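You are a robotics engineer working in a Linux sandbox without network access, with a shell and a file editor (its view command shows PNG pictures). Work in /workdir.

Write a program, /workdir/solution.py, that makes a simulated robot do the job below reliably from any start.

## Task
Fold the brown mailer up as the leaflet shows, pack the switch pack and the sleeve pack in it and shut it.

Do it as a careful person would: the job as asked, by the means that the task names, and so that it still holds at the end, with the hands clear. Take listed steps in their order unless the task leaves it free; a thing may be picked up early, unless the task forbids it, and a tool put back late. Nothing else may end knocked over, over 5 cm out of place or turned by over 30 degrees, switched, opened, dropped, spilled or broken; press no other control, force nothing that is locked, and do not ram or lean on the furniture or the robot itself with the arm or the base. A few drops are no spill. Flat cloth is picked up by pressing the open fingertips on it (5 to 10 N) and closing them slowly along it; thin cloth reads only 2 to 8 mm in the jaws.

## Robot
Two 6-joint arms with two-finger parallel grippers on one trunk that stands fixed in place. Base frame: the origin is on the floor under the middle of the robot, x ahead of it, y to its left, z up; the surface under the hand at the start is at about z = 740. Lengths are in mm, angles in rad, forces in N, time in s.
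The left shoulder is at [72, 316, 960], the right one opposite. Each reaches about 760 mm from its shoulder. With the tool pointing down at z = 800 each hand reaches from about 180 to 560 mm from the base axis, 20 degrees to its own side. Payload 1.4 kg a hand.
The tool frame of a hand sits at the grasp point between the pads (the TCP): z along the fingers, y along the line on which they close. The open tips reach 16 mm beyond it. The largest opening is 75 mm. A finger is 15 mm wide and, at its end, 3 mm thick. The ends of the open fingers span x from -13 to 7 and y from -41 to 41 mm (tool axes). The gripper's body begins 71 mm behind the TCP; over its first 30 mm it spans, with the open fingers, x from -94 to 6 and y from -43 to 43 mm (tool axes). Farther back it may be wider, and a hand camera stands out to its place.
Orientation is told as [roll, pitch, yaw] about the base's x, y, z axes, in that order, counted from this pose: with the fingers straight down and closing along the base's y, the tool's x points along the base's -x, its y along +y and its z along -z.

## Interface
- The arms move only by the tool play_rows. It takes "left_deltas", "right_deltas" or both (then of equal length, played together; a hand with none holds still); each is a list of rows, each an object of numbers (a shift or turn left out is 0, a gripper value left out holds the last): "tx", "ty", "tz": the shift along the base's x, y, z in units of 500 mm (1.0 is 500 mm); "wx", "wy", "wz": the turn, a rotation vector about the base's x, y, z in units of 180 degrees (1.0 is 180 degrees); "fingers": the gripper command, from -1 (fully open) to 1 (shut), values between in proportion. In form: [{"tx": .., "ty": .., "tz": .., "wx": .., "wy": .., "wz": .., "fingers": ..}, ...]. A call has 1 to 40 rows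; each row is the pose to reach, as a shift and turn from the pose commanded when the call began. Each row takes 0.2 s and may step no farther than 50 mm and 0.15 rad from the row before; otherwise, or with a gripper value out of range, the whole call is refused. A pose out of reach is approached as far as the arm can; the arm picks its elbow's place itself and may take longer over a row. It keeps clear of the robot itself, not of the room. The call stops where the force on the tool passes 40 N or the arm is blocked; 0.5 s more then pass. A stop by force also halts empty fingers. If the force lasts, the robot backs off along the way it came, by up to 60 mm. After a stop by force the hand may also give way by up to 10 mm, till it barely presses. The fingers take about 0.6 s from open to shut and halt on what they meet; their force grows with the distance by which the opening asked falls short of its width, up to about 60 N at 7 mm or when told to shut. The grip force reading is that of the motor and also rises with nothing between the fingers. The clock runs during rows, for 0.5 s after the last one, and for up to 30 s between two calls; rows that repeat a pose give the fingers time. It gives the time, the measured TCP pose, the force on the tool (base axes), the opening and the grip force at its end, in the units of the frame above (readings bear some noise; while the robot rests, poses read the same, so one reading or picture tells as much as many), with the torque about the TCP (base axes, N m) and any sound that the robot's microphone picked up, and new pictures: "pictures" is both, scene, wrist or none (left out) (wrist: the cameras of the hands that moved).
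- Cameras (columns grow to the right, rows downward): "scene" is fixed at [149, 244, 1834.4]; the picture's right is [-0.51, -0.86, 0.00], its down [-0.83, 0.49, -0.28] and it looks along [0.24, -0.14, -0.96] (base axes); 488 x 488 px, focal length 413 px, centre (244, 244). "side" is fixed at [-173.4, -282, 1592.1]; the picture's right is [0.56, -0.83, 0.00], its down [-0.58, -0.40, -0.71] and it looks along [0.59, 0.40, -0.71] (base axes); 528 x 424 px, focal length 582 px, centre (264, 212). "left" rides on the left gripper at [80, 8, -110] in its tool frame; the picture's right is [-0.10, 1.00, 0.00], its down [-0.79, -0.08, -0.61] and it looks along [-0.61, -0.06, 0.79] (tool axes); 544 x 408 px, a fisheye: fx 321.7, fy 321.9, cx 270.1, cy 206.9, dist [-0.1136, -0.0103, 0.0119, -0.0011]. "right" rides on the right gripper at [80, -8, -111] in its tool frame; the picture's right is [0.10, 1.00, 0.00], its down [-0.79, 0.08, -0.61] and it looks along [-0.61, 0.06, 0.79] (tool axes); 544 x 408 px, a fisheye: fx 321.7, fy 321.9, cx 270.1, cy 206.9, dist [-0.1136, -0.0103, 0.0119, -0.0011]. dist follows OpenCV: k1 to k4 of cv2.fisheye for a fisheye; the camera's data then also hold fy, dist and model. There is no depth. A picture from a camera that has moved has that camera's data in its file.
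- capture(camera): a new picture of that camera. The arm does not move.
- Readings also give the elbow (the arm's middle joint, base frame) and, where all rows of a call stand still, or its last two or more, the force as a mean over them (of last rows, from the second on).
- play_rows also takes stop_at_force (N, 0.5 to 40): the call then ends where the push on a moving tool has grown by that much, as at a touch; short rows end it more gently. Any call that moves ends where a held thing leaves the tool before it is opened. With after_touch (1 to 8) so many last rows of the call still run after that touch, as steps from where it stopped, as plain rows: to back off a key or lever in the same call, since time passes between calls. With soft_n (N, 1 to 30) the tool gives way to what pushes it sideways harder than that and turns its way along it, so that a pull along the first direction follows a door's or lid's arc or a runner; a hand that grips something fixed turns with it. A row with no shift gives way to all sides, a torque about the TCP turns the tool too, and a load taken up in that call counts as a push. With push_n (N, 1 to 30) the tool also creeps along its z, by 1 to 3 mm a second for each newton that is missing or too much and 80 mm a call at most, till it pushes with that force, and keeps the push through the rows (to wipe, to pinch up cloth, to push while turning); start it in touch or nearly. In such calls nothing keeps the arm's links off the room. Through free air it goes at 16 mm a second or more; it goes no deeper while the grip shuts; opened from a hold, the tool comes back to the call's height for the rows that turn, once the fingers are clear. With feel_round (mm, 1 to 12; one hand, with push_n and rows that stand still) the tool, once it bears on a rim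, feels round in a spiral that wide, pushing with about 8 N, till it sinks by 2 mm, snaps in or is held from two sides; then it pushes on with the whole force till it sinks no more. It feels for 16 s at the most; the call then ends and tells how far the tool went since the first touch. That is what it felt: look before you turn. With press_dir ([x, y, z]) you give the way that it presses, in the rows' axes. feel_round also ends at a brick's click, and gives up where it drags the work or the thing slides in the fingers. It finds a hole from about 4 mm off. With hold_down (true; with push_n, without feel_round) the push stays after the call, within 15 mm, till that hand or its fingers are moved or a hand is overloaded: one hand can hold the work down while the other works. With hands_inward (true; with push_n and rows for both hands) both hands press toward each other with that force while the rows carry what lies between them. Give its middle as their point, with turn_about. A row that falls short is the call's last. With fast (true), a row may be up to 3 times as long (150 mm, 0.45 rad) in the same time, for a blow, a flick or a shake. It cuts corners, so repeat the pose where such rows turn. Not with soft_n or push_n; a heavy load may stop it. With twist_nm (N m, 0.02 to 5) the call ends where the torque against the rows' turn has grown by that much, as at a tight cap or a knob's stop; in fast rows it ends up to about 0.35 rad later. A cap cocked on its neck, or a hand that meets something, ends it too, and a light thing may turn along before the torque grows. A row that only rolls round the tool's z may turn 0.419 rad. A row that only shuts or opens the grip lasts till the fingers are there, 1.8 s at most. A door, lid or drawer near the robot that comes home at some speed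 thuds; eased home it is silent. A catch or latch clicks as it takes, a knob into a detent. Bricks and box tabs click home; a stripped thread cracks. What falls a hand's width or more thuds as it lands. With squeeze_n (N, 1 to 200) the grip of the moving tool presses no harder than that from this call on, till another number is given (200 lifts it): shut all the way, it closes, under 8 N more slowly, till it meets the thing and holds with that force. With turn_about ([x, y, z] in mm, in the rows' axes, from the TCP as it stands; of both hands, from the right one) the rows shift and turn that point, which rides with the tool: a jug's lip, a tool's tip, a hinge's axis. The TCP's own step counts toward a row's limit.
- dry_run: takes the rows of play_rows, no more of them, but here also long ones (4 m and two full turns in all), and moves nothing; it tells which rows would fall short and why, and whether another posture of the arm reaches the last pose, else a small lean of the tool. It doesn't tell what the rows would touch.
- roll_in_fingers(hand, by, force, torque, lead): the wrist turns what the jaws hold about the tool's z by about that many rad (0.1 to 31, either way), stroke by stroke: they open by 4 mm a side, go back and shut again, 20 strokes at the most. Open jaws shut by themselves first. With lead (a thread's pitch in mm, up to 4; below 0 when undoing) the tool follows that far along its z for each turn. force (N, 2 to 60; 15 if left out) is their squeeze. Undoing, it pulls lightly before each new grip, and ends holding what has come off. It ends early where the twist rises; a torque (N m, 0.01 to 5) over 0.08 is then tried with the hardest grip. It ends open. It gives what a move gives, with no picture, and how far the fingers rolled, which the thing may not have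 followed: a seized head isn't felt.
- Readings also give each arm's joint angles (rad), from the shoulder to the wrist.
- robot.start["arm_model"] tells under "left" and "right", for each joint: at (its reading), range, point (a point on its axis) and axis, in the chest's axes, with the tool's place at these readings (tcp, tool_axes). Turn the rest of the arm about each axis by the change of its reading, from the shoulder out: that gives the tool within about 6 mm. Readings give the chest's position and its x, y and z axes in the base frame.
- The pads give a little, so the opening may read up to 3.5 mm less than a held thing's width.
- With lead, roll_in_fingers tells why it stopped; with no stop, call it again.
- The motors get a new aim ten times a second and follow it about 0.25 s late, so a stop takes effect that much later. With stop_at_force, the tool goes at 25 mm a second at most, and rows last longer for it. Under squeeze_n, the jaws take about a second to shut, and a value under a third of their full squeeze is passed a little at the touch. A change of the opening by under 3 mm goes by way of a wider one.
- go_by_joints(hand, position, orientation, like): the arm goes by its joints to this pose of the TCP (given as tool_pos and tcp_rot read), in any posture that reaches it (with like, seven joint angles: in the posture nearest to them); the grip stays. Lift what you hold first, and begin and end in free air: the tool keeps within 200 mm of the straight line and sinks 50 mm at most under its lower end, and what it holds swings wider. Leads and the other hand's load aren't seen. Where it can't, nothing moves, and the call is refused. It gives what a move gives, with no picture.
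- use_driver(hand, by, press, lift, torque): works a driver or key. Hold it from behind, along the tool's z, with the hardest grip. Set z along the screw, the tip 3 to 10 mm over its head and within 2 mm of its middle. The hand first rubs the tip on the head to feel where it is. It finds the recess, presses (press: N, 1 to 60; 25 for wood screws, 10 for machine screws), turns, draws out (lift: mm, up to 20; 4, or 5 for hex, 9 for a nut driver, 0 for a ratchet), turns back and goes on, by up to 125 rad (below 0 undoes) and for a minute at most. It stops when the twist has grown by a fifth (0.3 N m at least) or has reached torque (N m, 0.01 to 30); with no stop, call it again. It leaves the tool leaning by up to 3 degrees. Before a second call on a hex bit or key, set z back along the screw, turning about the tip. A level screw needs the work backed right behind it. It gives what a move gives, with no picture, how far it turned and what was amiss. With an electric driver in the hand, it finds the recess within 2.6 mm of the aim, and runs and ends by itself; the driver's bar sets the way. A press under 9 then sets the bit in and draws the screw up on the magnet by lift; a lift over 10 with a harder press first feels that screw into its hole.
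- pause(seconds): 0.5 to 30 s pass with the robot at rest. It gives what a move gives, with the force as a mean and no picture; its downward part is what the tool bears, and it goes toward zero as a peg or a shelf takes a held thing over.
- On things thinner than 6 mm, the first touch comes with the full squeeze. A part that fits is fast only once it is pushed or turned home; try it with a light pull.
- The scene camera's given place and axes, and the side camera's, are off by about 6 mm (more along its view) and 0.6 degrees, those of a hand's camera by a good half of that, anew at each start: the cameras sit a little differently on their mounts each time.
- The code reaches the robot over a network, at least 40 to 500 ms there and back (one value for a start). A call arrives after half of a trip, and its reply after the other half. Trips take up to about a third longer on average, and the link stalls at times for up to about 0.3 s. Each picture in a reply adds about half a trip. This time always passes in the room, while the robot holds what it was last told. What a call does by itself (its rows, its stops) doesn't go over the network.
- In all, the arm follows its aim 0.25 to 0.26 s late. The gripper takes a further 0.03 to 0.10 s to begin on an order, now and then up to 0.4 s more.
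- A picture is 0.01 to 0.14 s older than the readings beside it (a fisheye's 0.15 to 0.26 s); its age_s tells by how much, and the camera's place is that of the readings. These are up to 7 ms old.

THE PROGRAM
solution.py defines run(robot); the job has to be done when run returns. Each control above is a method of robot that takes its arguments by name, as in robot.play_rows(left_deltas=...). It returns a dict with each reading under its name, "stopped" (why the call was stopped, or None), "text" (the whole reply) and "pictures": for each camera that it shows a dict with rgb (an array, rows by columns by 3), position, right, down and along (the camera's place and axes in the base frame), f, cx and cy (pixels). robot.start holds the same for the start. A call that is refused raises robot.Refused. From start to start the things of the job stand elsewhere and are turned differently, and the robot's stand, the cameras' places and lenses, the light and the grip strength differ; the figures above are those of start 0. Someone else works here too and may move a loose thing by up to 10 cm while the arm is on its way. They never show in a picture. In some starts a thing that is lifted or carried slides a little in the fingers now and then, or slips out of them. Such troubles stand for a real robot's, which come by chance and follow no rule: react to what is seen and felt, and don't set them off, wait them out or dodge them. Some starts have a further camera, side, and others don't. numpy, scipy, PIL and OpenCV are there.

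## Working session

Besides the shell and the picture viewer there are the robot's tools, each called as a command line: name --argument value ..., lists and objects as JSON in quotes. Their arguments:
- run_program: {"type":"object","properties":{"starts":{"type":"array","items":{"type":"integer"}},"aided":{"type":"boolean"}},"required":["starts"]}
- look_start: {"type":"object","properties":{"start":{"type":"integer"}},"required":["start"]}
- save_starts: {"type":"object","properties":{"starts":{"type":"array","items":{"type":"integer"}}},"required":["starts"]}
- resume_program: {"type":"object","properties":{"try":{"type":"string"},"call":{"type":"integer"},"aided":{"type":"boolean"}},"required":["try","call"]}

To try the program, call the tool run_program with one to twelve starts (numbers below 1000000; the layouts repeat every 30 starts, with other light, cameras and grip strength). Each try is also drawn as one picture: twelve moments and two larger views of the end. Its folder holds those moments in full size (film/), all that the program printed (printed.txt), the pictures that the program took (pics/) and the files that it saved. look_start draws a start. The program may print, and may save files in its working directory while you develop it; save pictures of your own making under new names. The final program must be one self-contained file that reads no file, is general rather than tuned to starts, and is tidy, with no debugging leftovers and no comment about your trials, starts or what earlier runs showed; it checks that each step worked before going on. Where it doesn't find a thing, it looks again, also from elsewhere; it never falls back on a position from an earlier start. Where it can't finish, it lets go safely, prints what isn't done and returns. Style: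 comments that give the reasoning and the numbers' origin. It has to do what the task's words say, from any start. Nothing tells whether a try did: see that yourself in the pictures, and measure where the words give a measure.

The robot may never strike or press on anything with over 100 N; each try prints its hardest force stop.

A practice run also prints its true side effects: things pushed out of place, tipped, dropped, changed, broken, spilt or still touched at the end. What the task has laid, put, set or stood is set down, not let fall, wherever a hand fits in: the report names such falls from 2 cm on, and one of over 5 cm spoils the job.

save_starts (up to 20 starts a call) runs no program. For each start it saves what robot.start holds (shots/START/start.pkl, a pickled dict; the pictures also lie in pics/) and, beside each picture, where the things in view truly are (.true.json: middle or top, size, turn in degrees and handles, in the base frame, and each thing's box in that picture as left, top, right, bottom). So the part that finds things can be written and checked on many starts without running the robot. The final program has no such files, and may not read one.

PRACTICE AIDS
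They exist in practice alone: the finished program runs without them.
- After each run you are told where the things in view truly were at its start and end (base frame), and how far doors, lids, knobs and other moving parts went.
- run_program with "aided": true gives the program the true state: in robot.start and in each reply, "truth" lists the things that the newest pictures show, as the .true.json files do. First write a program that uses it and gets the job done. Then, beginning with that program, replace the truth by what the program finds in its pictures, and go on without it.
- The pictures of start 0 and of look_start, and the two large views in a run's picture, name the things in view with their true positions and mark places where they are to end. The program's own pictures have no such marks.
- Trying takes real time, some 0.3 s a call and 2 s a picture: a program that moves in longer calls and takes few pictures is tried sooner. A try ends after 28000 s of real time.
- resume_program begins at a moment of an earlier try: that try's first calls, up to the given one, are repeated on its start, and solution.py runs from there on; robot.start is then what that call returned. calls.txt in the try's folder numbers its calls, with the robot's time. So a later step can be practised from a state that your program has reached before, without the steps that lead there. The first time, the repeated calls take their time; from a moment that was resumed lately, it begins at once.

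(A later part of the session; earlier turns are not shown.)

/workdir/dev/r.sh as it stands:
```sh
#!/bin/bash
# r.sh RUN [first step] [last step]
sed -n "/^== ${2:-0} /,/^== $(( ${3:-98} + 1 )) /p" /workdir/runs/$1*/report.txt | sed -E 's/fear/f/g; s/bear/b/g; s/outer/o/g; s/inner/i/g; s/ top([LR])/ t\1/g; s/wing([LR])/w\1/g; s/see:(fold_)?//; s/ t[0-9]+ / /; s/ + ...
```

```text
truly, at the end (base frame, mm): brown mailer middle [411.0, -5.0, 741.0], turned -92.0 degrees; switch pack middle [410.0, -8.0, 752.0], turned 87.0 degrees; brown mailer inside top [415.0, -5.0, 743.0], turned -92.0 degrees; sleeve pack middle [410.0, -3.0, 769.0], turned -92.0 degrees; scrap tray middle [505.0, -590.0, 754.0], turned -90.0 degrees; brown mailer right wall top middle [409.0, -95.0, 803.0], turned to 89.7 degrees (shut 90.0, open 0.0); brown mailer right front ear middle [376.0, -94.0, 772.0], turned to 89.5 degrees (shut 90.0, open 0.0); rusty switch middle [410.0, -700.0, 744.0], turned -85.0 degrees; brown mailer right outer wall middle [409.0, -98.0, 772.0], turned to 89.5 degrees (shut 90.0, open 0.0); brown mailer left wall top middle [414.0, 85.0, 803.0], turned to 89.9 degrees (shut 90.0, open 0.0); brown mailer left front ear middle [381.0, 86.0, 772.0], turned to 89.5 degrees (shut 90.0, open 0.0); brown mailer right inner wall middle [409.0, -91.0, 773.0], turned to 89.6 degrees (shut 90.0, open 0.0); brown mailer right lid wing middle [410.0, -86.0, 778.0], turned to 91.6 degrees (shut 90.0, open 0.0); brown mailer left outer wall middle [414.0, 89.0, 772.0], turned to 89.5 degrees (shut 90.0, open 0.0); brown mailer right back ear middle [440.0, -96.0, 770.0], turned to 89.5 degrees (shut 90.0, open 0.0); brown mailer left inner wall middle [414.0, 81.0, 773.0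], turned to 89.4 degrees (shut 90.0, open 0.0)
truly, parts that move: brown mailer left inner wall turns from 90 (shut) to 0 (open) degrees: -0 at the start, -0.1 to 107.2 on the way, 89.4 at the end; brown mailer left wall top turns from 90 (shut) to 0 (open) degrees: -0 at the start, -0.9 to 97.9 on the way, 89.9 at the end; brown mailer left outer wall turns from 90 (shut) to 0 (open) degrees: -0 at the start, -0.1 to 90.4 on the way, 89.5 at the end; brown mailer left back ear turns from 90 (shut) to 0 (open) degrees: -0 at the start, -20.2 to 144.3 on the way, 89.5 at the end; brown mailer left front ear turns from 90 (shut) to 0 (open) degrees: -0 at the start, -25 to 153.8 on the way, 89.5 at the end; brown mailer left lid wing turns from 90 (shut) to 0 (open) degrees: -0 at the start, -32.4 to 153.5 on the way, 91.8 at the end; brown mailer back wall turns from 90 (shut) to 0 (open) degrees: -0 at the start, -0 to 146.4 on the way, 91.1 at the end; brown mailer front wall turns from 90 (shut) to 0 (open) degrees: -0 at the start, -0.1 to 148.1 on the way, 87.4 at the end
The mailer is folded, packed and shut.

start 140: the program ran to its end; ended at 1274 s after 508 calls; force stops 0; side effects: none; picture: runs/101_start140/film.png
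truly, at the start (base frame, mm): brown mailer middle [412.0, -38.0, 742.0], turned -31.0 degrees; switch pack middle [489.0, -235.0, 749.0], turned -5.0 degrees; brown mailer inside top [414.0, -35.0, 743.0], turned -31.0 degrees; sleeve pack middle [613.0, 317.0, 748.0], turned 130.0 degrees; rusty switch middle [410.0, -650.0, 744.0], turned -85.0 degrees; scrap tray middle [505.0, -540.0, 754.0], turned -90.0 degrees; switch lead middle [555.0, -637.0, 742.0]; bright switch middle [550.0, -675.0, 744.0], turned -96.0 degrees; brown mailer left lid wing middle [412.0, 164.0, 742.0], turned to 0.0 degrees (shut 90.0, open 0.0); brown mailer right front ear middle [465.0, -171.0, 742.0], turned to -0.0 degrees (shut 90.0, open 0.0); brown mailer left back ear middle [358.0, 94.0, 742.0], turned to -0.0 degrees (shut 90.0, open 0.0)
truly, at the end (base frame, mm): brown mailer middle [408.0, 5.0, 741.0], turned -90.0 degrees; switch pack middle [409.0, 6.0, 752.0], turned 90.0 degrees; brown mailer inside top [412.0, 5.0, 743.0], turned -90.0 degrees; sleeve pack middle [406.0, 9.0, 769.0], turned 90.0 degrees; scrap tray middle [505.0, -540.0, 754.0], turned -90.0 degrees; rusty switch middle [410.0, -650.0, 744.0], turned -85.0 degrees; brown mailer left wall top middle [408.0, 96.0, 803.0], turned to 90.1 degrees (shut 90.0, open 0.0); brown mailer left front ear middle [376.0, 95.0, 771.0], turned to 89.5 degrees (shut 90.0, open 0.0); brown mailer right wall top middle [409.0, -85.0, 803.0], turned to 85.1 degrees (shut 90.0, open 0.0); brown mailer left outer wall middle [408.0, 99.0, 772.0], turned to 89.5 degrees (shut 90.0, open 0.0); brown mailer right front ear middle [377.0, -85.0, 771.0], turned to 89.5 degrees (shut 90.0, open 0.0); brown mailer left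 inner wall middle [408.0, 92.0, 773.0], turned to 89.3 degrees (shut 90.0, open 0.0); brown mailer left lid wing middle [408.0, 87.0, 778.0], turned to 91.4 degrees (shut 90.0, open 0.0); brown mailer right outer wall middle [409.0, -88.0, 772.0], turned to 89.6 degrees (shut 90.0, open 0.0); brown mailer right inner wall middle [409.0, -81.0, 773.0], turned to 94.2 degrees (shut 90.0, open 0.0); brown mailer left back ear middle [438.0, 96.0, 770.0], turned to 89.5 degrees (shut 90.0, open 0.0)
truly, parts that move: brown mailer left lid wing turns from 90 (shut) to 0 (open) degrees: 0 at the start, -39.1 to 153.1 on the way, 91.4 at the end; brown mailer right front ear turns from 90 (shut) to 0 (open) degrees: -0 at the start, -27.9 to 152.4 on the way, 89.5 at the end; brown mailer left back ear turns from 90 (shut) to 0 (open) degrees: -0 at the start, -22.2 to 142.4 on the way, 89.5 at the end; brown mailer back wall turns from 90 (shut) to 0 (open) degrees: -0.1 at the start, -0.1 to 147.2 on the way, 91.2 at the end; brown mailer front wall turns from 90 (shut) to 0 (open) degrees: -0 at the start, -0.1 to 147.6 on the way, 89.1 at the end; brown mailer right outer wall turns from 90 (shut) to 0 (open) degrees: -0 at the start, -7.9 to 90 on the way, 89.6 at the end; brown mailer right back ear turns from 90 (shut) to 0 (open) degrees: -0 at the start, -26.8 to 145.5 on the way, 89.5 at the end; brown mailer left outer wall turns from 90 (shut) to 0 (open) degrees: -0.1 at the start, -0.9 to 90.1 on the way, 89.5 at the end
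lay the sleeve pack aside: stopped in row 36 (left hand): the arm was blocked; the commanded pose is now the measured one
The mailer is folded, packed and shut.

start 141: the program ran to its end; ended at 1224 s after 486 calls; force stops 1, the hardest at 40 N; side effects: none; picture: runs/101_start141/film.png
truly, at the start (base frame, mm): brown mailer middle [490.0, -59.0, 741.0], turned -108.0 degrees; switch pack middle [483.0, -373.0, 749.0], turned -85.0 degrees; brown mailer inside top [494.0, -61.0, 743.0], turned -108.0 degrees; sleeve pack middle [468.0, 338.0, 748.0], turned -67.0 degrees; brown mailer left front ear middle [445.0, 77.0, 741.0], turned to -0.0 degrees (shut 90.0, open 0.0); brown mailer right front ear middle [372.0, -141.0, 741.0], turned to -0.0 degrees (shut 90.0, open 0.0); brown mailer front wall middle [408.0, -32.0, 741.0], turned to 0.0 degrees (shut 90.0, open 0.0); brown mailer right wall top middle [440.0, -209.0, 741.0], turned to 0.0 degrees (shut 90.0, open 0.0); brown mailer right outer wall middle [451.0, -177.0, 741.0], turned to -0.0 degrees (shut 90.0, open 0.0); brown mailer right inner wall middle [429.0, -241.0, 741.0], turned to 0.0 degrees (shut 90.0, open 0.0); brown mailer left outer wall middle [529.0, 58.0, 741.0], turned to -0.0 degrees (shut 90.0, open 0.0); brown mailer left wall top middle [540.0, 90.0, 741.0], turned to 0.0 degrees (shut 90.0, open 0.0); brown mailer left inner wall middle [550.0, 122.0, 741.0], turned to 0.0 degrees (shut 90.0, open 0.0); brown mailer right back ear middle [535.0, -196.0, 741.0], turned to 0.0 degrees (shut 90.0, open 0.0); brown mailer left back ear middle [607.0, 22.0, 741.0], turned to 0.0 degrees (shut 90.0, open 0.0); brown mailer back wall middle [572.0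, -87.0, 741.0], turned to -0.0 degrees (shut 90.0, open 0.0)
truly, at the end (base frame, mm): brown mailer middle [429.0, 1.0, 741.0], turned -92.0 degrees; switch pack middle [427.0, 0.0, 752.0], turned 87.0 degrees; brown mailer inside top [433.0, 0.0, 743.0], turned -92.0 degrees; sleeve pack middle [426.0, 1.0, 769.0], turned 88.0 degrees; brown mailer left wall top middle [432.0, 91.0, 803.0], turned to 89.7 degrees (shut 90.0, open 0.0); scrap tray middle [555.0, -590.0, 754.0], turned -90.0 degrees; brown mailer left front ear middle [400.0, 92.0, 771.0], turned to 89.5 degrees (shut 90.0, open 0.0); brown mailer right wall top middle [426.0, -90.0, 803.0], turned to 83.7 degrees (shut 90.0, open 0.0); brown mailer right front ear middle [394.0, -88.0, 771.0], turned to 89.5 degrees (shut 90.0, open 0.0); brown mailer left outer wall middle [432.0, 94.0, 772.0], turned to 89.5 degrees (shut 90.0, open 0.0); brown mailer right outer wall middle [426.0, -93.0, 772.0], turned to 89.6 degrees (shut 90.0, open 0.0); brown mailer left inner wall middle [432.0, 87.0, 773.0], turned to 89.6 degrees (shut 90.0, open 0.0); brown mailer left lid wing middle [432.0, 82.0, 778.0], turned to 90.1 degrees (shut 90.0, open 0.0); rusty switch middle [460.0, -700.0, 744.0], turned -85.0 degrees; brown mailer right inner wall middle [426.0, -86.0, 773.0], turned to 95.6 degrees (shut 90.0, open 0.0); brown mailer right lid wing middle [427.0, -81.0, 778.0], turned to 90.4 degrees (shut 90.0, open 0.0)
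truly, parts that move: brown mailer left front ear turns from 90 (shut) to 0 (open) degrees: -0 at the start, -24.8 to 159 on the way, 89.5 at the end; brown mailer right front ear turns from 90 (shut) to 0 (open) degrees: -0 at the start, -28.3 to 159 on the way, 89.5 at the end; brown mailer front wall turns from 90 (shut) to 0 (open) degrees: 0 at the start, 0 to 147.8 on the way, 89.1 at the end; brown mailer right wall top turns from 90 (shut) to 0 (open) degrees: 0 at the start, -0.5 to 95.7 on the way, 83.7 at the end; brown mailer right outer wall turns from 90 (shut) to 0 (open) degrees: -0 at the start, -8 to 90.4 on the way, 89.6 at the end; brown mailer right inner wall turns from 90 (shut) to 0 (open) degrees: 0 at the start, 0 to 111.6 on the way, 95.6 at the end; brown mailer left outer wall turns from 90 (shut) to 0 (open) degrees: -0 at the start, -0.5 to 90.1 on the way, 89.5 at the end; brown mailer left wall top turns from 90 (shut) to 0 (open) degrees: 0 at the start, -0.8 to 95.9 on the way, 89.7 at the end
The mailer is folded, packed and shut.

start 142: the program ran to its end; ended at 1301 s after 452 calls; force stops 0; side effects: none; picture: runs/101_start142/film.png
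truly, at the start (base frame, mm): brown mailer middle [402.0, 77.0, 741.0], turned -117.0 degrees; switch pack middle [409.0, -253.0, 749.0], turned -41.0 degrees; brown mailer inside top [405.0, 75.0, 743.0], turned -117.0 degrees; sleeve pack middle [383.0, 360.0, 748.0], turned 119.0 degrees; brown mailer left front ear middle [378.0, 218.0, 741.0], turned to -0.0 degrees (shut 90.0, open 0.0); brown mailer right inner wall middle [315.0, -93.0, 741.0], turned to 0.0 degrees (shut 90.0, open 0.0); brown mailer right wall top middle [330.0, -64.0, 741.0], turned to 0.0 degrees (shut 90.0, open 0.0); brown mailer right front ear middle [273.0, 14.0, 741.0], turned to -0.0 degrees (shut 90.0, open 0.0); brown mailer right outer wall middle [345.0, -34.0, 741.0], turned to -0.0 degrees (shut 90.0, open 0.0); brown mailer front wall middle [324.0, 116.0, 741.0], turned to 0.0 degrees (shut 90.0, open 0.0); brown mailer left outer wall middle [458.0, 187.0, 741.0], turned to -0.0 degrees (shut 90.0, open 0.0); brown mailer left wall top middle [473.0, 217.0, 741.0], turned to 0.0 degrees (shut 90.0, open 0.0); brown mailer left inner wall middle [489.0, 247.0, 741.0], turned to 0.0 degrees (shut 90.0, open 0.0); brown mailer right back ear middle [426.0, -64.0, 741.0], turned to 0.0 degrees (shut 90.0, open 0.0); brown mailer left back ear middle [530.0, 140.0, 741.0], turned to 0.0 degrees (shut 90.0, open 0.0); brown mailer back wall middle [479.0, 37.0, 741.0], turned to -0.0 degrees (shut 90.0, open 0.0)
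truly, at the end (base frame, mm): brown mailer middle [407.0, 7.0, 741.0], turned -91.0 degrees; switch pack middle [408.0, 8.0, 752.0], turned 89.0 degrees; brown mailer inside top [411.0, 6.0, 743.0], turned -91.0 degrees; sleeve pack middle [406.0, 7.0, 769.0], turned 89.0 degrees; scrap tray middle [455.0, -540.0, 754.0], turned -90.0 degrees; rusty switch middle [360.0, -650.0, 744.0], turned -85.0 degrees; brown mailer left wall top middle [409.0, 97.0, 803.0], turned to 87.8 degrees (shut 90.0, open 0.0); brown mailer left front ear middle [377.0, 97.0, 771.0], turned to 89.5 degrees (shut 90.0, open 0.0); brown mailer right wall top middle [405.0, -84.0, 803.0], turned to 84.6 degrees (shut 90.0, open 0.0); switch lead middle [505.0, -637.0, 742.0]; brown mailer left outer wall middle [409.0, 100.0, 772.0], turned to 89.5 degrees (shut 90.0, open 0.0); brown mailer right front ear middle [373.0, -83.0, 771.0], turned to 89.5 degrees (shut 90.0, open 0.0); brown mailer left inner wall middle [409.0, 93.0, 773.0], turned to 91.6 degrees (shut 90.0, open 0.0); brown mailer right outer wall middle [405.0, -87.0, 772.0], turned to 89.6 degrees (shut 90.0, open 0.0); brown mailer left lid wing middle [410.0, 88.0, 778.0], turned to 91.2 degrees (shut 90.0, open 0.0); brown mailer right inner wall middle [405.0, -80.0, 773.0], turned to 94.7 degrees (shut 90.0, open 0.0)
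truly, parts that move: brown mailer left front ear turns from 90 (shut) to 0 (open) degrees: -0 at the start, -24.2 to 156.2 on the way, 89.5 at the end; brown mailer right inner wall turns from 90 (shut) to 0 (open) degrees: 0 at the start, -1.4 to 110.5 on the way, 94.7 at the end; brown mailer right wall top turns from 90 (shut) to 0 (open) degrees: 0 at the start, -1 to 98.5 on the way, 84.6 at the end; brown mailer right front ear turns from 90 (shut) to 0 (open) degrees: -0 at the start, -28.2 to 151.5 on the way, 89.5 at the end; brown mailer right outer wall turns from 90 (shut) to 0 (open) degrees: -0 at the start, -8 to 90.2 on the way, 89.6 at the end; brown mailer front wall turns from 90 (shut) to 0 (open) degrees: 0 at the start, 0 to 147.8 on the way, 89.1 at the end; brown mailer left outer wall turns from 90 (shut) to 0 (open) degrees: -0 at the start, -0.2 to 90.4 on the way, 89.5 at the end; brown mailer left wall top turns from 90 (shut) to 0 (open) degrees: 0 at the start, -1 to 98.2 on the way, 87.8 at the end
The mailer is folded, packed and shut.

start 143: the program ran to its end; ended at 1149 s after 452 calls; force stops 0; side effects: none; picture: runs/101_start143/film.png
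truly, at the start (base frame, mm): brown mailer middle [432.0, 86.0, 741.0], turned -97.0 degrees; switch pack middle [485.0, -244.0, 749.0], turned -151.0 degrees; brown mailer inside top [436.0, 85.0, 743.0], turned -97.0 degrees; sleeve pack middle [484.0, 394.0, 748.0], turned 137.0 degrees; brown mailer left front ear middle [361.0, 210.0, 741.0], turned to -0.0 degrees (shut 90.0, open 0.0); brown mailer front wall middle [346.0, 96.0, 741.0], turned to 0.0 degrees (shut 90.0, open 0.0); brown mailer right front ear middle [333.0, -18.0, 741.0], turned to -0.0 degrees (shut 90.0, open 0.0); brown mailer right inner wall middle [409.0, -104.0, 741.0], turned to 0.0 degrees (shut 90.0, open 0.0); brown mailer right wall top middle [413.0, -71.0, 741.0], turned to 0.0 degrees (shut 90.0, open 0.0); brown mailer left outer wall middle [447.0, 209.0, 741.0], turned to -0.0 degrees (shut 90.0, open 0.0); brown mailer right outer wall middle [417.0, -37.0, 741.0], turned to -0.0 degrees (shut 90.0, open 0.0); brown mailer left wall top middle [451.0, 243.0, 741.0], turned to 0.0 degrees (shut 90.0, open 0.0); brown mailer left inner wall middle [455.0, 276.0, 741.0], turned to 0.0 degrees (shut 90.0, open 0.0); brown mailer left back ear middle [531.0, 189.0, 741.0], turned to 0.0 degrees (shut 90.0, open 0.0); brown mailer back wall middle [519.0, 75.0, 741.0], turned to -0.0 degrees (shut 90.0, open 0.0); brown mailer right back ear middle [503.0, -39.0, 741.0], turned to 0.0 degrees (shut 90.0, open 0.0)
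truly, at the end (base frame, mm): brown mailer middle [410.0, -4.0, 741.0], turned -92.0 degrees; switch pack middle [409.0, -4.0, 752.0], turned -93.0 degrees; brown mailer inside top [414.0, -4.0, 743.0], turned -92.0 degrees; sleeve pack middle [409.0, -7.0, 769.0], turned 87.0 degrees; scrap tray middle [505.0, -540.0, 754.0], turned -90.0 degrees; rusty switch middle [410.0, -650.0, 744.0], turned -85.0 degrees; brown mailer left wall top middle [414.0, 86.0, 803.0], turned to 86.7 degrees (shut 90.0, open 0.0); brown mailer left front ear middle [381.0, 88.0, 772.0], turned to 89.5 degrees (shut 90.0, open 0.0); brown mailer right wall top middle [406.0, -94.0, 803.0], turned to 82.6 degrees (shut 90.0, open 0.0); brown mailer right front ear middle [373.0, -92.0, 772.0], turned to 89.5 degrees (shut 90.0, open 0.0); brown mailer left outer wall middle [414.0, 90.0, 772.0], turned to 89.5 degrees (shut 90.0, open 0.0); brown mailer right outer wall middle [406.0, -97.0, 772.0], turned to 89.6 degrees (shut 90.0, open 0.0); brown mailer left inner wall middle [414.0, 82.0, 773.0], turned to 92.6 degrees (shut 90.0, open 0.0); brown mailer left lid wing middle [414.0, 78.0, 778.0], turned to 91.3 degrees (shut 90.0, open 0.0); brown mailer right inner wall middle [406.0, -90.0, 773.0], turned to 96.7 degrees (shut 90.0, open 0.0); brown mailer right lid wing middle [407.0, -85.0, 778.0], turned to 91.4 degrees (shut 90.0, open 0.0)
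truly, parts that move: brown mailer left front ear turns from 90 (shut) to 0 (open) degrees: -0 at the start, -24 to 155.5 on the way, 89.5 at the end; brown mailer front wall turns from 90 (shut) to 0 (open) degrees: 0 at the start, -0.1 to 147.8 on the way, 87.5 at the end; brown mailer right front ear turns from 90 (shut) to 0 (open) degrees: -0 at the start, -27.9 to 152.4 on the way, 89.5 at the end; brown mailer right inner wall turns from 90 (shut) to 0 (open) degrees: 0 at the start, -1.4 to 106.5 on the way, 96.7 at the end; brown mailer right wall top turns from 90 (shut) to 0 (open) degrees: 0 at the start, -1.1 to 98.3 on the way, 82.6 at the end; brown mailer left outer wall turns from 90 (shut) to 0 (open) degrees: -0 at the start, -0.8 to 90.1 on the way, 89.5 at the end; brown mailer right outer wall turns from 90 (shut) to 0 (open) degrees: -0 at the start, -7.7 to 90.3 on the way, 89.6 at the end; brown mailer left wall top turns from 90 (shut) to 0 (open) degrees: 0 at the start, -1 to 98.3 on the way, 86.7 at the end
The mailer is folded, packed and shut.

start 144: the program ran to its end; ended at 1247 s after 480 calls; force stops 0; side effects: none; picture: runs/101_start144/film.png
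truly, at the start (base frame, mm): brown mailer middle [462.0, -12.0, 742.0], turned -2.0 degrees; switch pack middle [407.0, -201.0, 749.0], turned 161.0 degrees; brown mailer inside top [462.0, -8.0, 743.0], turned -2.0 degrees; sleeve pack middle [545.0, 431.0, 748.0], turned 41.0 degrees; brown mailer left front ear middle [344.0, -93.0, 742.0], turned to -0.0 degrees (shut 90.0, open 0.0); brown mailer left wall top middle [304.0, -6.0, 742.0], turned to -0.0 degrees (shut 90.0, open 0.0); brown mailer left outer wall middle [338.0, -7.0, 742.0], turned to -0.0 degrees (shut 90.0, open 0.0); brown mailer left inner wall middle [271.0, -5.0, 742.0], turned to -0.0 degrees (shut 90.0, open 0.0); brown mailer front wall middle [459.0, -98.0, 742.0], turned to -0.0 degrees (shut 90.0, open 0.0); brown mailer left back ear middle [351.0, 78.0, 742.0], turned to -0.0 degrees (shut 90.0, open 0.0); brown mailer back wall middle [465.0, 75.0, 742.0], turned to -0.1 degrees (shut 90.0, open 0.0); brown mailer right front ear middle [574.0, -102.0, 742.0], turned to -0.0 degrees (shut 90.0, open 0.0); brown mailer left lid wing middle [364.0, 165.0, 742.0], turned to -0.0 degrees (shut 90.0, open 0.0); brown mailer right outer wall middle [586.0, -17.0, 742.0], turned to -0.0 degrees (shut 90.0, open 0.0); brown mailer tuck flap middle [472.0, 242.0, 742.0], turned to 0.0 degrees (shut 90.0, open 0.0); brown mailer lid middle [469.0, 161.0, 742.0], turned to 0.0 degrees (shut 90.0, open 0.0)
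truly, at the end (base frame, mm): brown mailer middle [417.0, 1.0, 741.0], turned -93.0 degrees; switch pack middle [418.0, 3.0, 752.0], turned -94.0 degrees; brown mailer inside top [421.0, 0.0, 743.0], turned -93.0 degrees; sleeve pack middle [415.0, 2.0, 769.0], turned -94.0 degrees; rusty switch middle [410.0, -600.0, 744.0], turned -85.0 degrees; scrap tray middle [505.0, -490.0, 754.0], turned -90.0 degrees; brown mailer left wall top middle [423.0, 91.0, 803.0], turned to 86.3 degrees (shut 90.0, open 0.0); brown mailer left front ear middle [391.0, 92.0, 771.0], turned to 89.5 degrees (shut 90.0, open 0.0); brown mailer right wall top middle [412.0, -89.0, 803.0], turned to 88.0 degrees (shut 90.0, open 0.0); brown mailer right front ear middle [380.0, -87.0, 771.0], turned to 89.5 degrees (shut 90.0, open 0.0); brown mailer left outer wall middle [423.0, 94.0, 772.0], turned to 89.6 degrees (shut 90.0, open 0.0); switch lead middle [555.0, -587.0, 742.0]; brown mailer right outer wall middle [412.0, -93.0, 772.0], turned to 89.5 degrees (shut 90.0, open 0.0); brown mailer left inner wall middle [423.0, 87.0, 773.0], turned to 93.0 degrees (shut 90.0, open 0.0); brown mailer left lid wing middle [423.0, 82.0, 778.0], turned to 91.5 degrees (shut 90.0, open 0.0); brown mailer right inner wall middle [412.0, -86.0, 773.0], turned to 91.3 degrees (shut 90.0, open 0.0)
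truly, parts that move: brown mailer left front ear turns from 90 (shut) to 0 (open) degrees: -0 at the start, -24.8 to 156.8 on the way, 89.5 at the end; brown mailer left wall top turns from 90 (shut) to 0 (open) degrees: -0 at the start, -0.9 to 98.7 on the way, 86.3 at the end; brown mailer left outer wall turns from 90 (shut) to 0 (open) degrees: -0 at the start, -0.1 to 90.1 on the way, 89.6 at the end; brown mailer left inner wall turns from 90 (shut) to 0 (open) degrees: -0 at the start, -1.4 to 110.9 on the way, 93 at the end; brown mailer front wall turns from 90 (shut) to 0 (open) degrees: -0 at the start, -0.1 to 148 on the way, 89.1 at the end; brown mailer left back ear turns from 90 (shut) to 0 (open) degrees: -0 at the start, -22.9 to 144.7 on the way, 89.5 at the end; brown mailer back wall turns from 90 (shut) to 0 (open) degrees: -0.1 at the start, -0.1 to 147.3 on the way, 91.1 at the end; brown mailer right front ear turns from 90 (shut) to 0 (open) degrees: -0 at the start, -28.9 to 155.3 on the way, 89.5 at the end
The mailer is folded, packed and shut.

start 145: the program ran to its end; ended at 429 s after 211 calls; force stops 0; side effects: none; picture: runs/101_start145/film.png
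truly, at the start (base frame, mm): brown mailer middle [421.0, 47.0, 741.0], turned -69.0 degrees; switch pack middle [523.0, -206.0, 749.0], turned -146.0 degrees; brown mailer inside top [425.0, 48.0, 743.0], turned -69.0 degrees; sleeve pack middle [354.0, 451.0, 748.0], turned 163.0 degrees; brown mailer left inner wall middle [351.0, 225.0, 741.0], turned to 0.0 degrees (shut 90.0, open 0.0); brown mailer left wall top middle [363.0, 194.0, 741.0], turned to 0.0 degrees (shut 90.0, open 0.0); brown mailer left outer wall middle [376.0, 162.0, 741.0], turned to -0.0 degrees (shut 90.0, open 0.0); brown mailer left back ear middle [459.0, 185.0, 741.0], turned to 0.0 degrees (shut 90.0, open 0.0); brown mailer left front ear middle [299.0, 122.0, 741.0], turned to -0.0 degrees (shut 90.0, open 0.0); brown mailer left lid wing middle [544.0, 207.0, 741.0], turned to 0.0 degrees (shut 90.0, open 0.0); brown mailer front wall middle [340.0, 15.0, 741.0], turned to 0.0 degrees (shut 90.0, open 0.0); brown mailer right front ear middle [383.0, -92.0, 741.0], turned to -0.0 degrees (shut 90.0, open 0.0); brown mailer back wall middle [502.0, 78.0, 741.0], turned to -0.0 degrees (shut 90.0, open 0.0); brown mailer right outer wall middle [466.0, -69.0, 741.0], turned to -0.0 degrees (shut 90.0, open 0.0); brown mailer lid middle [581.0, 110.0, 741.0], turned to -0.0 degrees (shut 90.0, open 0.0); brown mailer right wall top middle [478.0, -100.0, 741.0], turned to 0.0 degrees (shut 90.0, open 0.0)
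truly, at the end (base frame, mm): brown mailer middle [403.0, 30.0, 742.0], turned -50.0 degrees; switch pack middle [523.0, -346.0, 749.0], turned -159.0 degrees; brown mailer inside top [406.0, 33.0, 743.0], turned -50.0 degrees; sleeve pack middle [354.0, 451.0, 748.0], turned 163.0 degrees; scrap tray middle [455.0, -490.0, 754.0], turned -90.0 degrees; rusty switch middle [360.0, -600.0, 744.0], turned -85.0 degrees; brown mailer left inner wall middle [280.0, 177.0, 742.0], turned to -0.0 degrees (shut 90.0, open 0.0); brown mailer left wall top middle [302.0, 152.0, 742.0], turned to 0.0 degrees (shut 90.0, open 0.0); brown mailer left back ear middle [395.0, 173.0, 742.0], turned to 0.1 degrees (shut 90.0, open 0.0); brown mailer left lid wing middle [469.0, 221.0, 742.0], turned to 0.0 degrees (shut 90.0, open 0.0); switch lead middle [505.0, -587.0, 742.0]; brown mailer left outer wall middle [323.0, 126.0, 742.0], turned to 0.0 degrees (shut 90.0, open 0.0); bright switch middle [500.0, -625.0, 744.0], turned -96.0 degrees; brown mailer right front ear middle [410.0, -113.0, 742.0], turned to -0.0 degrees (shut 90.0, open 0.0); brown mailer left front ear middle [263.0, 64.0, 742.0], turned to 0.0 degrees (shut 90.0, open 0.0); brown mailer right inner wall middle [525.0, -117.0, 742.0], turned to -0.0 degrees (shut 90.0, open 0.0)
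truly, parts that move: brown mailer left inner wall turns from 90 (shut) to 0 (open) degrees: 0 at the start, 0 to 0 on the way, -0 at the end; brown mailer left wall top turns from 90 (shut) to 0 (open) degrees: 0 at the start, 0 to 0 on the way, 0 at the end; brown mailer left outer wall turns from 90 (shut) to 0 (open) degrees: -0 at the start, -0 to -0 on the way, 0 at the end; brown mailer left back ear turns from 90 (shut) to 0 (open) degrees: 0 at the start, 0 to 0.1 on the way, 0.1 at the end; brown mailer left front ear turns from 90 (shut) to 0 (open) degrees: -0 at the start, -0 to 0.1 on the way, 0 at the end; brown mailer left lid wing turns from 90 (shut) to 0 (open) degrees: 0 at the start, 0 to 0 on the way, 0 at the end; brown mailer front wall turns from 90 (shut) to 0 (open) degrees: 0 at the start, 0 to 0.1 on the way, 0.1 at the end; brown mailer right front ear turns from 90 (shut) to 0 (open) degrees: -0 at the start, -0 to -0 on the way, -0 at the end
fold the back wall: the flap does not come up
fold the back wall: the flap does not come up
fold the back wall: the flap does not come up
fold the back wall: the flap does not come up
Not done: fold the back wall; lift the front wall; fold the front wall; fold the left back ear; fold the left front ear; fold the right back ear; fold the right front ear; fold the right side wall; fold the left side wall; pack the switch pack; pack the sleeve pack; fold the tuck flap; fold the left wing; fold the right wing; crease the lid; shut the lid
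```

```bash
cd /workdir; echo "UPTO=6" > dev/x.py; grep -n "UPTO" dev/dbg.py | cut -c1-160; bash dev/mk.sh dev/x.py; cat dev/mk.sh; ls runs/101_start145/pics | tail -12 | tr '\n' ' '; cat dev/p.py | head -12
```

```text
86:        if len(done)>=UPTO: raise Trouble("upto")
100:QUIET=True; SNAP=set(); UPTO=99; PEEK=False
#!/bin/bash
cd /workdir; cat src/*.py dev/dbg.py "$@" > solution.py; python3 -m py_compile solution.py
221_left.json 221_left.png 224_left.json 224_left.png 226_left.json 226_left.png 230_left.json 230_left.png 232_left.json 232_left.png 235_left.json 235_left.png """p.py RUN cols scale name... -> dev/a.png from the run's own pics"""
import sys,cv2,numpy as np
run,cols,sc=sys.argv[1],int(sys.argv[2]),float(sys.argv[3]); ims=[]
for n in sys.argv[4:]:
    im=cv2.imread('/workdir/runs/%s/pics/%s.png'%(run,n))
    if 'scene' in n: im=cv2.resize(im[170:335,140:360],(544,408),interpolation=cv2.INTER_CUBIC)
    im=cv2.resize(im,(int(544*sc),int(408*sc)),interpolation=cv2.INTER_AREA); cv2.putText(im,n,(3,12),0,0.45,(255,255,255),1,cv2.LINE_AA); ims.append(im)
h,w=ims[0].shape[:2]; S=np.zeros((h*-(-len(ims)//cols),w*cols,3),np.uint8)
for k,i in enumerate(ims): S[k//cols*h:k//cols*h+h,k%cols*w:k%cols*w+w]=i
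cv2.imwrite('/workdir/dev/a.png',S)
```

run_program --starts '[145,140]' --aided true

```text
start 145: the program ran to its end; ended at 412 s after 201 calls; force stops 0; side effects: none; picture: runs/102_start145/film.png
truly, at the start (base frame, mm): brown mailer middle [421.0, 47.0, 741.0], turned -69.0 degrees; switch pack middle [523.0, -206.0, 749.0], turned -146.0 degrees; brown mailer inside top [425.0, 48.0, 743.0], turned -69.0 degrees; sleeve pack middle [354.0, 451.0, 748.0], turned 163.0 degrees; brown mailer left inner wall middle [351.0, 225.0, 741.0], turned to 0.0 degrees (shut 90.0, open 0.0); brown mailer left wall top middle [363.0, 194.0, 741.0], turned to 0.0 degrees (shut 90.0, open 0.0); brown mailer left outer wall middle [376.0, 162.0, 741.0], turned to -0.0 degrees (shut 90.0, open 0.0); brown mailer left back ear middle [459.0, 185.0, 741.0], turned to 0.0 degrees (shut 90.0, open 0.0); brown mailer left front ear middle [299.0, 122.0, 741.0], turned to -0.0 degrees (shut 90.0, open 0.0); brown mailer left lid wing middle [544.0, 207.0, 741.0], turned to 0.0 degrees (shut 90.0, open 0.0); brown mailer front wall middle [340.0, 15.0, 741.0], turned to 0.0 degrees (shut 90.0, open 0.0); brown mailer right front ear middle [383.0, -92.0, 741.0], turned to -0.0 degrees (shut 90.0, open 0.0); brown mailer back wall middle [502.0, 78.0, 741.0], turned to -0.0 degrees (shut 90.0, open 0.0); brown mailer right outer wall middle [466.0, -69.0, 741.0], turned to -0.0 degrees (shut 90.0, open 0.0); brown mailer lid middle [581.0, 110.0, 741.0], turned to -0.0 degrees (shut 90.0, open 0.0); brown mailer right wall top middle [478.0, -100.0, 741.0], turned to 0.0 degrees (shut 90.0, open 0.0)
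truly, at the end (base frame, mm): brown mailer middle [403.0, 32.0, 742.0], turned -50.0 degrees; switch pack middle [522.0, -345.0, 749.0], turned -160.0 degrees; brown mailer inside top [406.0, 35.0, 743.0], turned -50.0 degrees; sleeve pack middle [354.0, 451.0, 748.0], turned 163.0 degrees; scrap tray middle [455.0, -490.0, 754.0], turned -90.0 degrees; rusty switch middle [360.0, -600.0, 744.0], turned -85.0 degrees; brown mailer left inner wall middle [280.0, 178.0, 742.0], turned to -0.0 degrees (shut 90.0, open 0.0); brown mailer left wall top middle [301.0, 153.0, 742.0], turned to 0.0 degrees (shut 90.0, open 0.0); brown mailer left back ear middle [395.0, 175.0, 741.0], turned to 0.0 degrees (shut 90.0, open 0.0); brown mailer left lid wing middle [468.0, 224.0, 742.0], turned to 0.0 degrees (shut 90.0, open 0.0); switch lead middle [505.0, -587.0, 742.0]; brown mailer left outer wall middle [323.0, 127.0, 742.0], turned to 0.0 degrees (shut 90.0, open 0.0); bright switch middle [500.0, -625.0, 744.0], turned -96.0 degrees; brown mailer right front ear middle [412.0, -111.0, 742.0], turned to -0.0 degrees (shut 90.0, open 0.0); brown mailer left front ear middle [264.0, 65.0, 742.0], turned to 0.3 degrees (shut 90.0, open 0.0); brown mailer lid middle [535.0, 143.0, 742.0], turned to -0.0 degrees (shut 90.0, open 0.0)
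truly, parts that move: brown mailer left inner wall turns from 90 (shut) to 0 (open) degrees: 0 at the start, 0 to 0 on the way, -0 at the end; brown mailer left wall top turns from 90 (shut) to 0 (open) degrees: 0 at the start, 0 to 0 on the way, 0 at the end; brown mailer left outer wall turns from 90 (shut) to 0 (open) degrees: -0 at the start, -0 to -0 on the way, 0 at the end; brown mailer left back ear turns from 90 (shut) to 0 (open) degrees: 0 at the start, 0 to 0.1 on the way, 0 at the end; brown mailer left front ear turns from 90 (shut) to 0 (open) degrees: -0 at the start, -0 to 0.4 on the way, 0.3 at the end; brown mailer left lid wing turns from 90 (shut) to 0 (open) degrees: 0 at the start, 0 to 0 on the way, 0 at the end; brown mailer front wall turns from 90 (shut) to 0 (open) degrees: 0 at the start, 0 to 0.1 on the way, 0.1 at the end; brown mailer right front ear turns from 90 (shut) to 0 (open) degrees: -0 at the start, -0 to -0 on the way, -0 at the end
Not done: fold the back wall; lift the front wall; fold the

start 140: the program ran to its end; ended at 272 s after 141 calls; force stops 0; side effects: none; picture: runs/102_start140/film.png
truly, at the start (base frame, mm): brown mailer middle [412.0, -38.0, 742.0], turned -31.0 degrees; switch pack middle [489.0, -235.0, 749.0], turned -5.0 degrees; brown mailer inside top [414.0, -35.0, 743.0], turned -31.0 degrees; sleeve pack middle [613.0, 317.0, 748.0], turned 130.0 degrees; rusty switch middle [410.0, -650.0, 744.0], turned -85.0 degrees; scrap tray middle [505.0, -540.0, 754.0], turned -90.0 degrees; switch lead middle [555.0, -637.0, 742.0]; bright switch middle [550.0, -675.0, 744.0], turned -96.0 degrees; brown mailer left lid wing middle [412.0, 164.0, 742.0], turned to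 0.0 degrees (shut 90.0, open 0.0); brown mailer right front ear middle [465.0, -171.0, 742.0], turned to -0.0 degrees (shut 90.0, open 0.0); brown mailer left back ear middle [358.0, 94.0, 742.0], turned to -0.0 degrees (shut 90.0, open 0.0)
truly, at the end (base frame, mm): brown mailer middle [400.0, 49.0, 741.0], turned -71.0 degrees; switch pack middle [550.0, -329.0, 749.0], turned 21.0 degrees; brown mailer inside top [404.0, 50.0, 743.0], turned -71.0 degrees; sleeve pack middle [526.0, 384.0, 748.0], turned 142.0 degrees; brown mailer left inner wall middle [337.0, 229.0, 743.0], turned to -0.0 degrees (shut 90.0, open 0.0); brown mailer left wall top middle [348.0, 197.0, 742.0], turned to 1.1 degrees (shut 90.0, open 0.0); brown mailer left lid wing middle [460.0, 179.0, 850.0], turned to -21.6 degrees (shut 90.0, open 0.0); scrap tray middle [505.0, -540.0, 754.0], turned -90.0 degrees; brown mailer left back ear middle [422.0, 178.0, 770.0], turned to 4.9 degrees (shut 90.0, open 0.0); brown mailer left outer wall middle [359.0, 165.0, 742.0], turned to 0.6 degrees (shut 90.0, open 0.0); rusty switch middle [410.0, -650.0, 744.0], turned -85.0 degrees; brown mailer left front ear middle [281.0, 128.0, 742.0], turned to 1.3 degrees (shut 90.0, open 0.0); brown mailer right inner wall middle [464.0, -132.0, 742.0], turned to 0.4 degrees (shut 90.0, open 0.0); brown mailer right front ear middle [358.0, -88.0, 742.0], turned to 0.5 degrees (shut 90.0, open 0.0); brown mailer right wall top middle [453.0, -100.0, 742.0], turned to -0.5 degrees (shut 90.0, open 0.0); switch lead middle [555.0, -637.0, 742.0]
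truly, parts that move: brown mailer left lid wing turns from 90 (shut) to 0 (open) degrees: 0 at the start, -40.5 to 0 on the way, -21.6 at the end; brown mailer right front ear turns from 90 (shut) to 0 (open) degrees: -0 at the start, -0 to 0.5 on the way, 0.5 at the end; brown mailer left back ear turns from 90 (shut) to 0 (open) degrees: -0 at the start, -22.9 to 75.6 on the way, 4.9 at the end; brown mailer back wall turns from 90 (shut) to 0 (open) degrees: -0.1 at the start, -0.1 to 147.5 on the way, 72.9 at the end; brown mailer front wall turns from 90 (shut) to 0 (open) degrees: -0 at the start, -0 to 0.4 on the way, 0.4 at the end; brown mailer right outer wall turns from 90 (shut) to 0 (open) degrees: -0 at the start, -0.1 to 0.2 on the way, 0.1 at the end; brown mailer right back ear turns from 90 (shut) to 0 (open) degrees: -0 at the start, -27.6 to 0.6 on the way, -13.3 at the end; brown mailer left outer wall turns from 90 (shut) to 0 (open) degrees: -0.1 at the start, -0.1 to 2.3 on the way, 0.6 at the end
Not done: lift the front wall; fold the front wall; fold the
```

```bash
cd /workdir; bash dev/r.sh 102_start145 0 5 | head -24; echo; bash dev/r.sh 102_start140 3 4; cat dev/dbg.py | cut -c1-260 | sed -n 1,104p
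```

```text
== 0 find the things
4 end 419,41,21 e(-2,-6,0)  sw(523,-206,749),0 sl(354,451,748),0
ck 5 t12
== 1 measure the left arm
23 end 418,40,21 e(-3,-7,0) 
ck 24 t40
== 2 measure the right arm
42 end 418,40,21 e(-3,-7,0) 
ck 43 t67
== 3 lay the switch pack aside
60 end 418,40,21 e(-3,-7,0) 
ck 61 t93
== 4 lay the sleeve pack aside
62 end 418,40,21 e(-3,-7,0)  sw(522,-345,749),0
ck 63 t95
== 5 fold the back wall
71 drag 0.90 391,30,43 e(-9,-3,-0) 
78 drag 0.93 385,13,39 e(-8,-3,-0) 
85 drag 0.93 394,28,40 e(-9,-4,-0) 
90 pry 0.92 393,24,40 e(-10,-8,-0) 
93 pry 0.94 395,26,40 e(-8,-6,-0) 
95 pry 0.95 395,25,40 e(-8,-7,-0) 
98 pry 0.94 395,25,40 e(-8,-7,-0) 
100 pry 0.93 395,25,40 e(-8,-7,-0) 

== 3 lay the switch pack aside
69 end 417,-43,57 e(5,-5,-2) 
ck 70 t100
== 4 lay the sleeve pack aside
!! PACK SHIFT pick sleeve pack (625,307) (608,322) 74
!! PACK SHIFT pick sleeve pack (608,322) (634,301) 77
93 end 417,-43,57 e(5,-3,-2)  sw(550,-329,749),0
ck 94 t137
== 5 fold the back wall

import pickle, os, traceback, glob, copy
np.set_printoptions(precision=1, suppress=True, linewidth=200)
SHORT={"front wall":"front","back wall":"back","lid":"lid","tuck flap":"tuck"}
for _a,_b in (("left","L"),("right","R")):
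    for _c,_d in (("front ear","fear"),("back ear","bear"),("lid wing","wing"),("outer wall","outer"),("wall top","top"),("inner wall","inner")): SHORT[_a+" "+_c]=_d+_b
class Logged:
    def __init__(s, robot):
        s._r = robot; s.start = robot.start; s.Refused = robot.Refused; s.n=0; s.truth={}; s.t=0
    def __getattr__(s, n):
        if n.startswith("_"): raise AttributeError(n)
        f = getattr(s._r, n)
        def g(**k):
            r = f(**k); s.n+=1; s.t=r.get("t",s.t)
            for l in r["text"].split("\n"):
                if l and not l.startswith(('t:','left_','right_','chest','truth','taken','stops so')) and 'joints allow' not in l and n!="capture": print("   #",s.n,l[:160])
            if r.get("pictures"):
                for t in r.get("truth",[]):
                    if t["name"][13:] in SHORT: s.truth[SHORT[t["name"][13:]]]=t["now"]
                    if t["name"]=="brown mailer": s.truth["M"]=(*t["centre"],t["yaw"],t["tilt"])
                    if t["name"].endswith("pack"): s.__dict__.setdefault("packs",{})[t["name"]]=t
            return r
        return g
class Dev:
    shots=0
    def view(s,name):
        v=super().view(name); s.__dict__.setdefault("fresh",[]).append(v); return v
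    def _send(s,steps,options):
        q0={a:a.q.copy() for a in steps[0]}
        try: return super()._send(steps,options)
        finally:
            for a in steps[0]:
                g=s.world.true_joints(a.hand,a.goal); n=s.world.true_joints(a.hand,a.now())
                if g is None or n is None: continue
                f=lambda v:" ".join("%6.2f"%x for x in v)
                open("joints.txt","a").write("%3d %s %2d | mv %s | strain %s | lag %s | short %s | F %s | felt %s | miss %s | q %s\n"%(s.robot.n,a.hand[0],len(steps),f(deg(a.q-q0[a])),f(deg(a.strain())),f(a.lag),f(deg(g-n)),f(a.force),f(a.felt),f(a.miss()),f(a
    def report(s,tag,*a):
        w=s.world; tr=s.robot.truth; last=s.__dict__.setdefault('last',{}); new=[k for k in sorted(tr) if k!="M" and (abs(tr[k]-last.get(k,0))>2.5 or tag.startswith("see") and abs(tr[k]-w[k])>4)]
        line="%d t%d %s %s | %.0f,%.0f,%.0f"%(s.robot.n,s.robot.t,tag," ".join("%.2f"%x if isinstance(x,float) else str(x) for x in a),*s.place())
        if "M" in tr: M=tr["M"]; line+=" e(%.0f,%.0f,%.0f)%s"%(w["x"]-M[0],w["y"]-M[1],wrap(w["yaw"]-M[3])," tilt%d"%M[4] if M[4]>2 else "")
        line+=" "+" ".join("%s=%.0f%s"%(k,tr[k],"/%.0f"%w[k] if tag.startswith("see") and abs(tr[k]-w[k])>2 else "") for k in new)
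        for n,t in s.robot.__dict__.pop("packs",{}).items():
            c=np.array(t["centre"])
            if np.linalg.norm(c-last.get(n,0))>4 and (tag.startswith("see") or "down" in tag) and not (last.get(n+"in") and np.linalg.norm(c[:2]-s.place()[:2])<30):
                line+=" %s%s,%d"%(n[:2],ii(c),t["tilt"]); last[n]=c; last[n+"in"]=np.linalg.norm(c[:2]-s.place()[:2])<30
        open("report.txt","a").write(line+"\n"); last.update({k:tr[k] for k in new})
        vs=[]
        for v in s.__dict__.get("fresh",[]):
            u=copy.copy(v); u.soft=None; u.rgb=cv2.imencode(".jpg",u.rgb,[1,96,7,0x111111])[1]; u.hidden=cv2.imencode(".png",u.hidden)[1]; vs.append(u.__dict__)
        pickle.dump(dict(n=s.robot.n,tag=tag,views=vs,world=dict(w.__dict__),truth=dict(tr),arms={h:(a.now(),a.opening,a.q) for h,a in s.arms.items()},full={h:{k:v for k,v in a.__dict__.items() if k!="world"} for h,a in s.arms.items()},st={k:getattr(s,k,None) 
        s.fresh=[]; s.robot.truth={}
    def see(s,*a,**k):
        sh="FAIL"
        try: sh=super().see(*a,**k); return sh
        finally: s.report("see:"+caller(),sh)
    def track(s):
        r=super().track()
        if r and caller()!="see": s.report("MOVED:"+caller())
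        return r
    def note_pack(s,name,T):
        P=s.packs.get(name)
        if P is not None and T is not None and np.linalg.norm(P[:3,3]-T[:3,3])>14: print("PACK SHIFT",caller(),name,ii(P[:2,3]),ii(T[:2,3]),s.robot.n)
        super().note_pack(name,T)
    def locate(s,name):
        print("locate",caller(),name,s.robot.n); super().locate(name)
    def snap(s,tag,arm):
        if "truth" in s.robot.start or PEEK:
            for c in ("side" if "side" in s.fixed else "scene",arm.hand): s.view(c)
        s.report(tag,arm.tag,ii(apply(inv(s.bench()),arm.tip())),"m"+ii(arm.miss()@s.bench()[:3,:3]),"op%.1f"%arm.opening)
    def move(s,arm,*a,**k):
        super().move(arm,*a,**k); s.mover=arm.hand
        if caller() in SNAP: s.snap(caller(),arm)
    def travel(s,arm,T,opening=None):
        d=DROP.get(int(os.getcwd().split("start")[1].split("_")[0]))
        if d and arm.load is not None and caller()=="carry_in" and arm.task.startswith(d[0]) and not s.__dict__.get("dropped"):
            rows=s.route(arm,T); k=next((i for i,r in enumerate(rows) if np.linalg.norm(r[0][:2,3]-s.place()[:2])<=d[1]),None)
            if k is not None:
                s.dropped=True; s.play({arm:rows[:k+1]+[(rows[k][0],rows[k][1],arm.opening+12)]*3}); s.snap("see:drop",arm); raise Trouble("DROPPED")
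        super().travel(arm,T,opening)
    def wait(s,t):
        if t>2: s.snap("top",s.arms[s.mover])
        super().wait(t)
    def attempt(s,what,step,*args):
        done=s.__dict__.setdefault("finished",[])
        if what in done: return
        if len(done)>=UPTO: raise Trouble("upto")
        open("report.txt","a").write("== %d %s\n"%(len(done),what))
        try: super().attempt(what,step,*args)
        finally:
            if s.__dict__.get("fresh"): s.report("see:end")
        done.append(what); s.check("s%d"%len(done))
    def check(s,tag):
        st={k:v for k,v in s.__dict__.items() if k not in("robot","world","arms","left","right","views","overview","fresh","table")}; st["tab"]=s.table.__dict__
        d=dict(st=st,world=s.world.__dict__,arms={h:{k:v for k,v in a.__dict__.items() if k!="world"} for h,a in s.arms.items()},overview=[v.__dict__ for v in s.__dict__.get("overview",[])])
        r=s.robot.pause(seconds=0.5); d["n"]=s.robot.n; d["tag"]=tag; d["key"]=np.r_[r["t"],r["left_tool_pos"],r["right_tool_pos"]]
        pickle.dump(d,open("ck_%s.pkl"%tag,"wb")); open("report.txt","a").write("ck %d t%d\n"%(s.robot.n,s.robot.t))
        open("/workdir/dev/ck.txt","a").write(" ".join(map(str,d["key"]))+" "+os.path.abspath("ck_%s.pkl"%tag)+"\n")
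        if not QUIET: print("CHECKPOINT",tag,"call",s.robot.n)
DROP={}
QUIET=True; SNAP=set(); UPTO=99; PEEK=False
import builtins,sys
def print(*a,**k):
    line=" ".join(map(str,a)); open("report.txt","a").write("!! "+line[:200]+"\n")
    if line.startswith(("Not done","The mailer")): builtins.print(line[:60])
```

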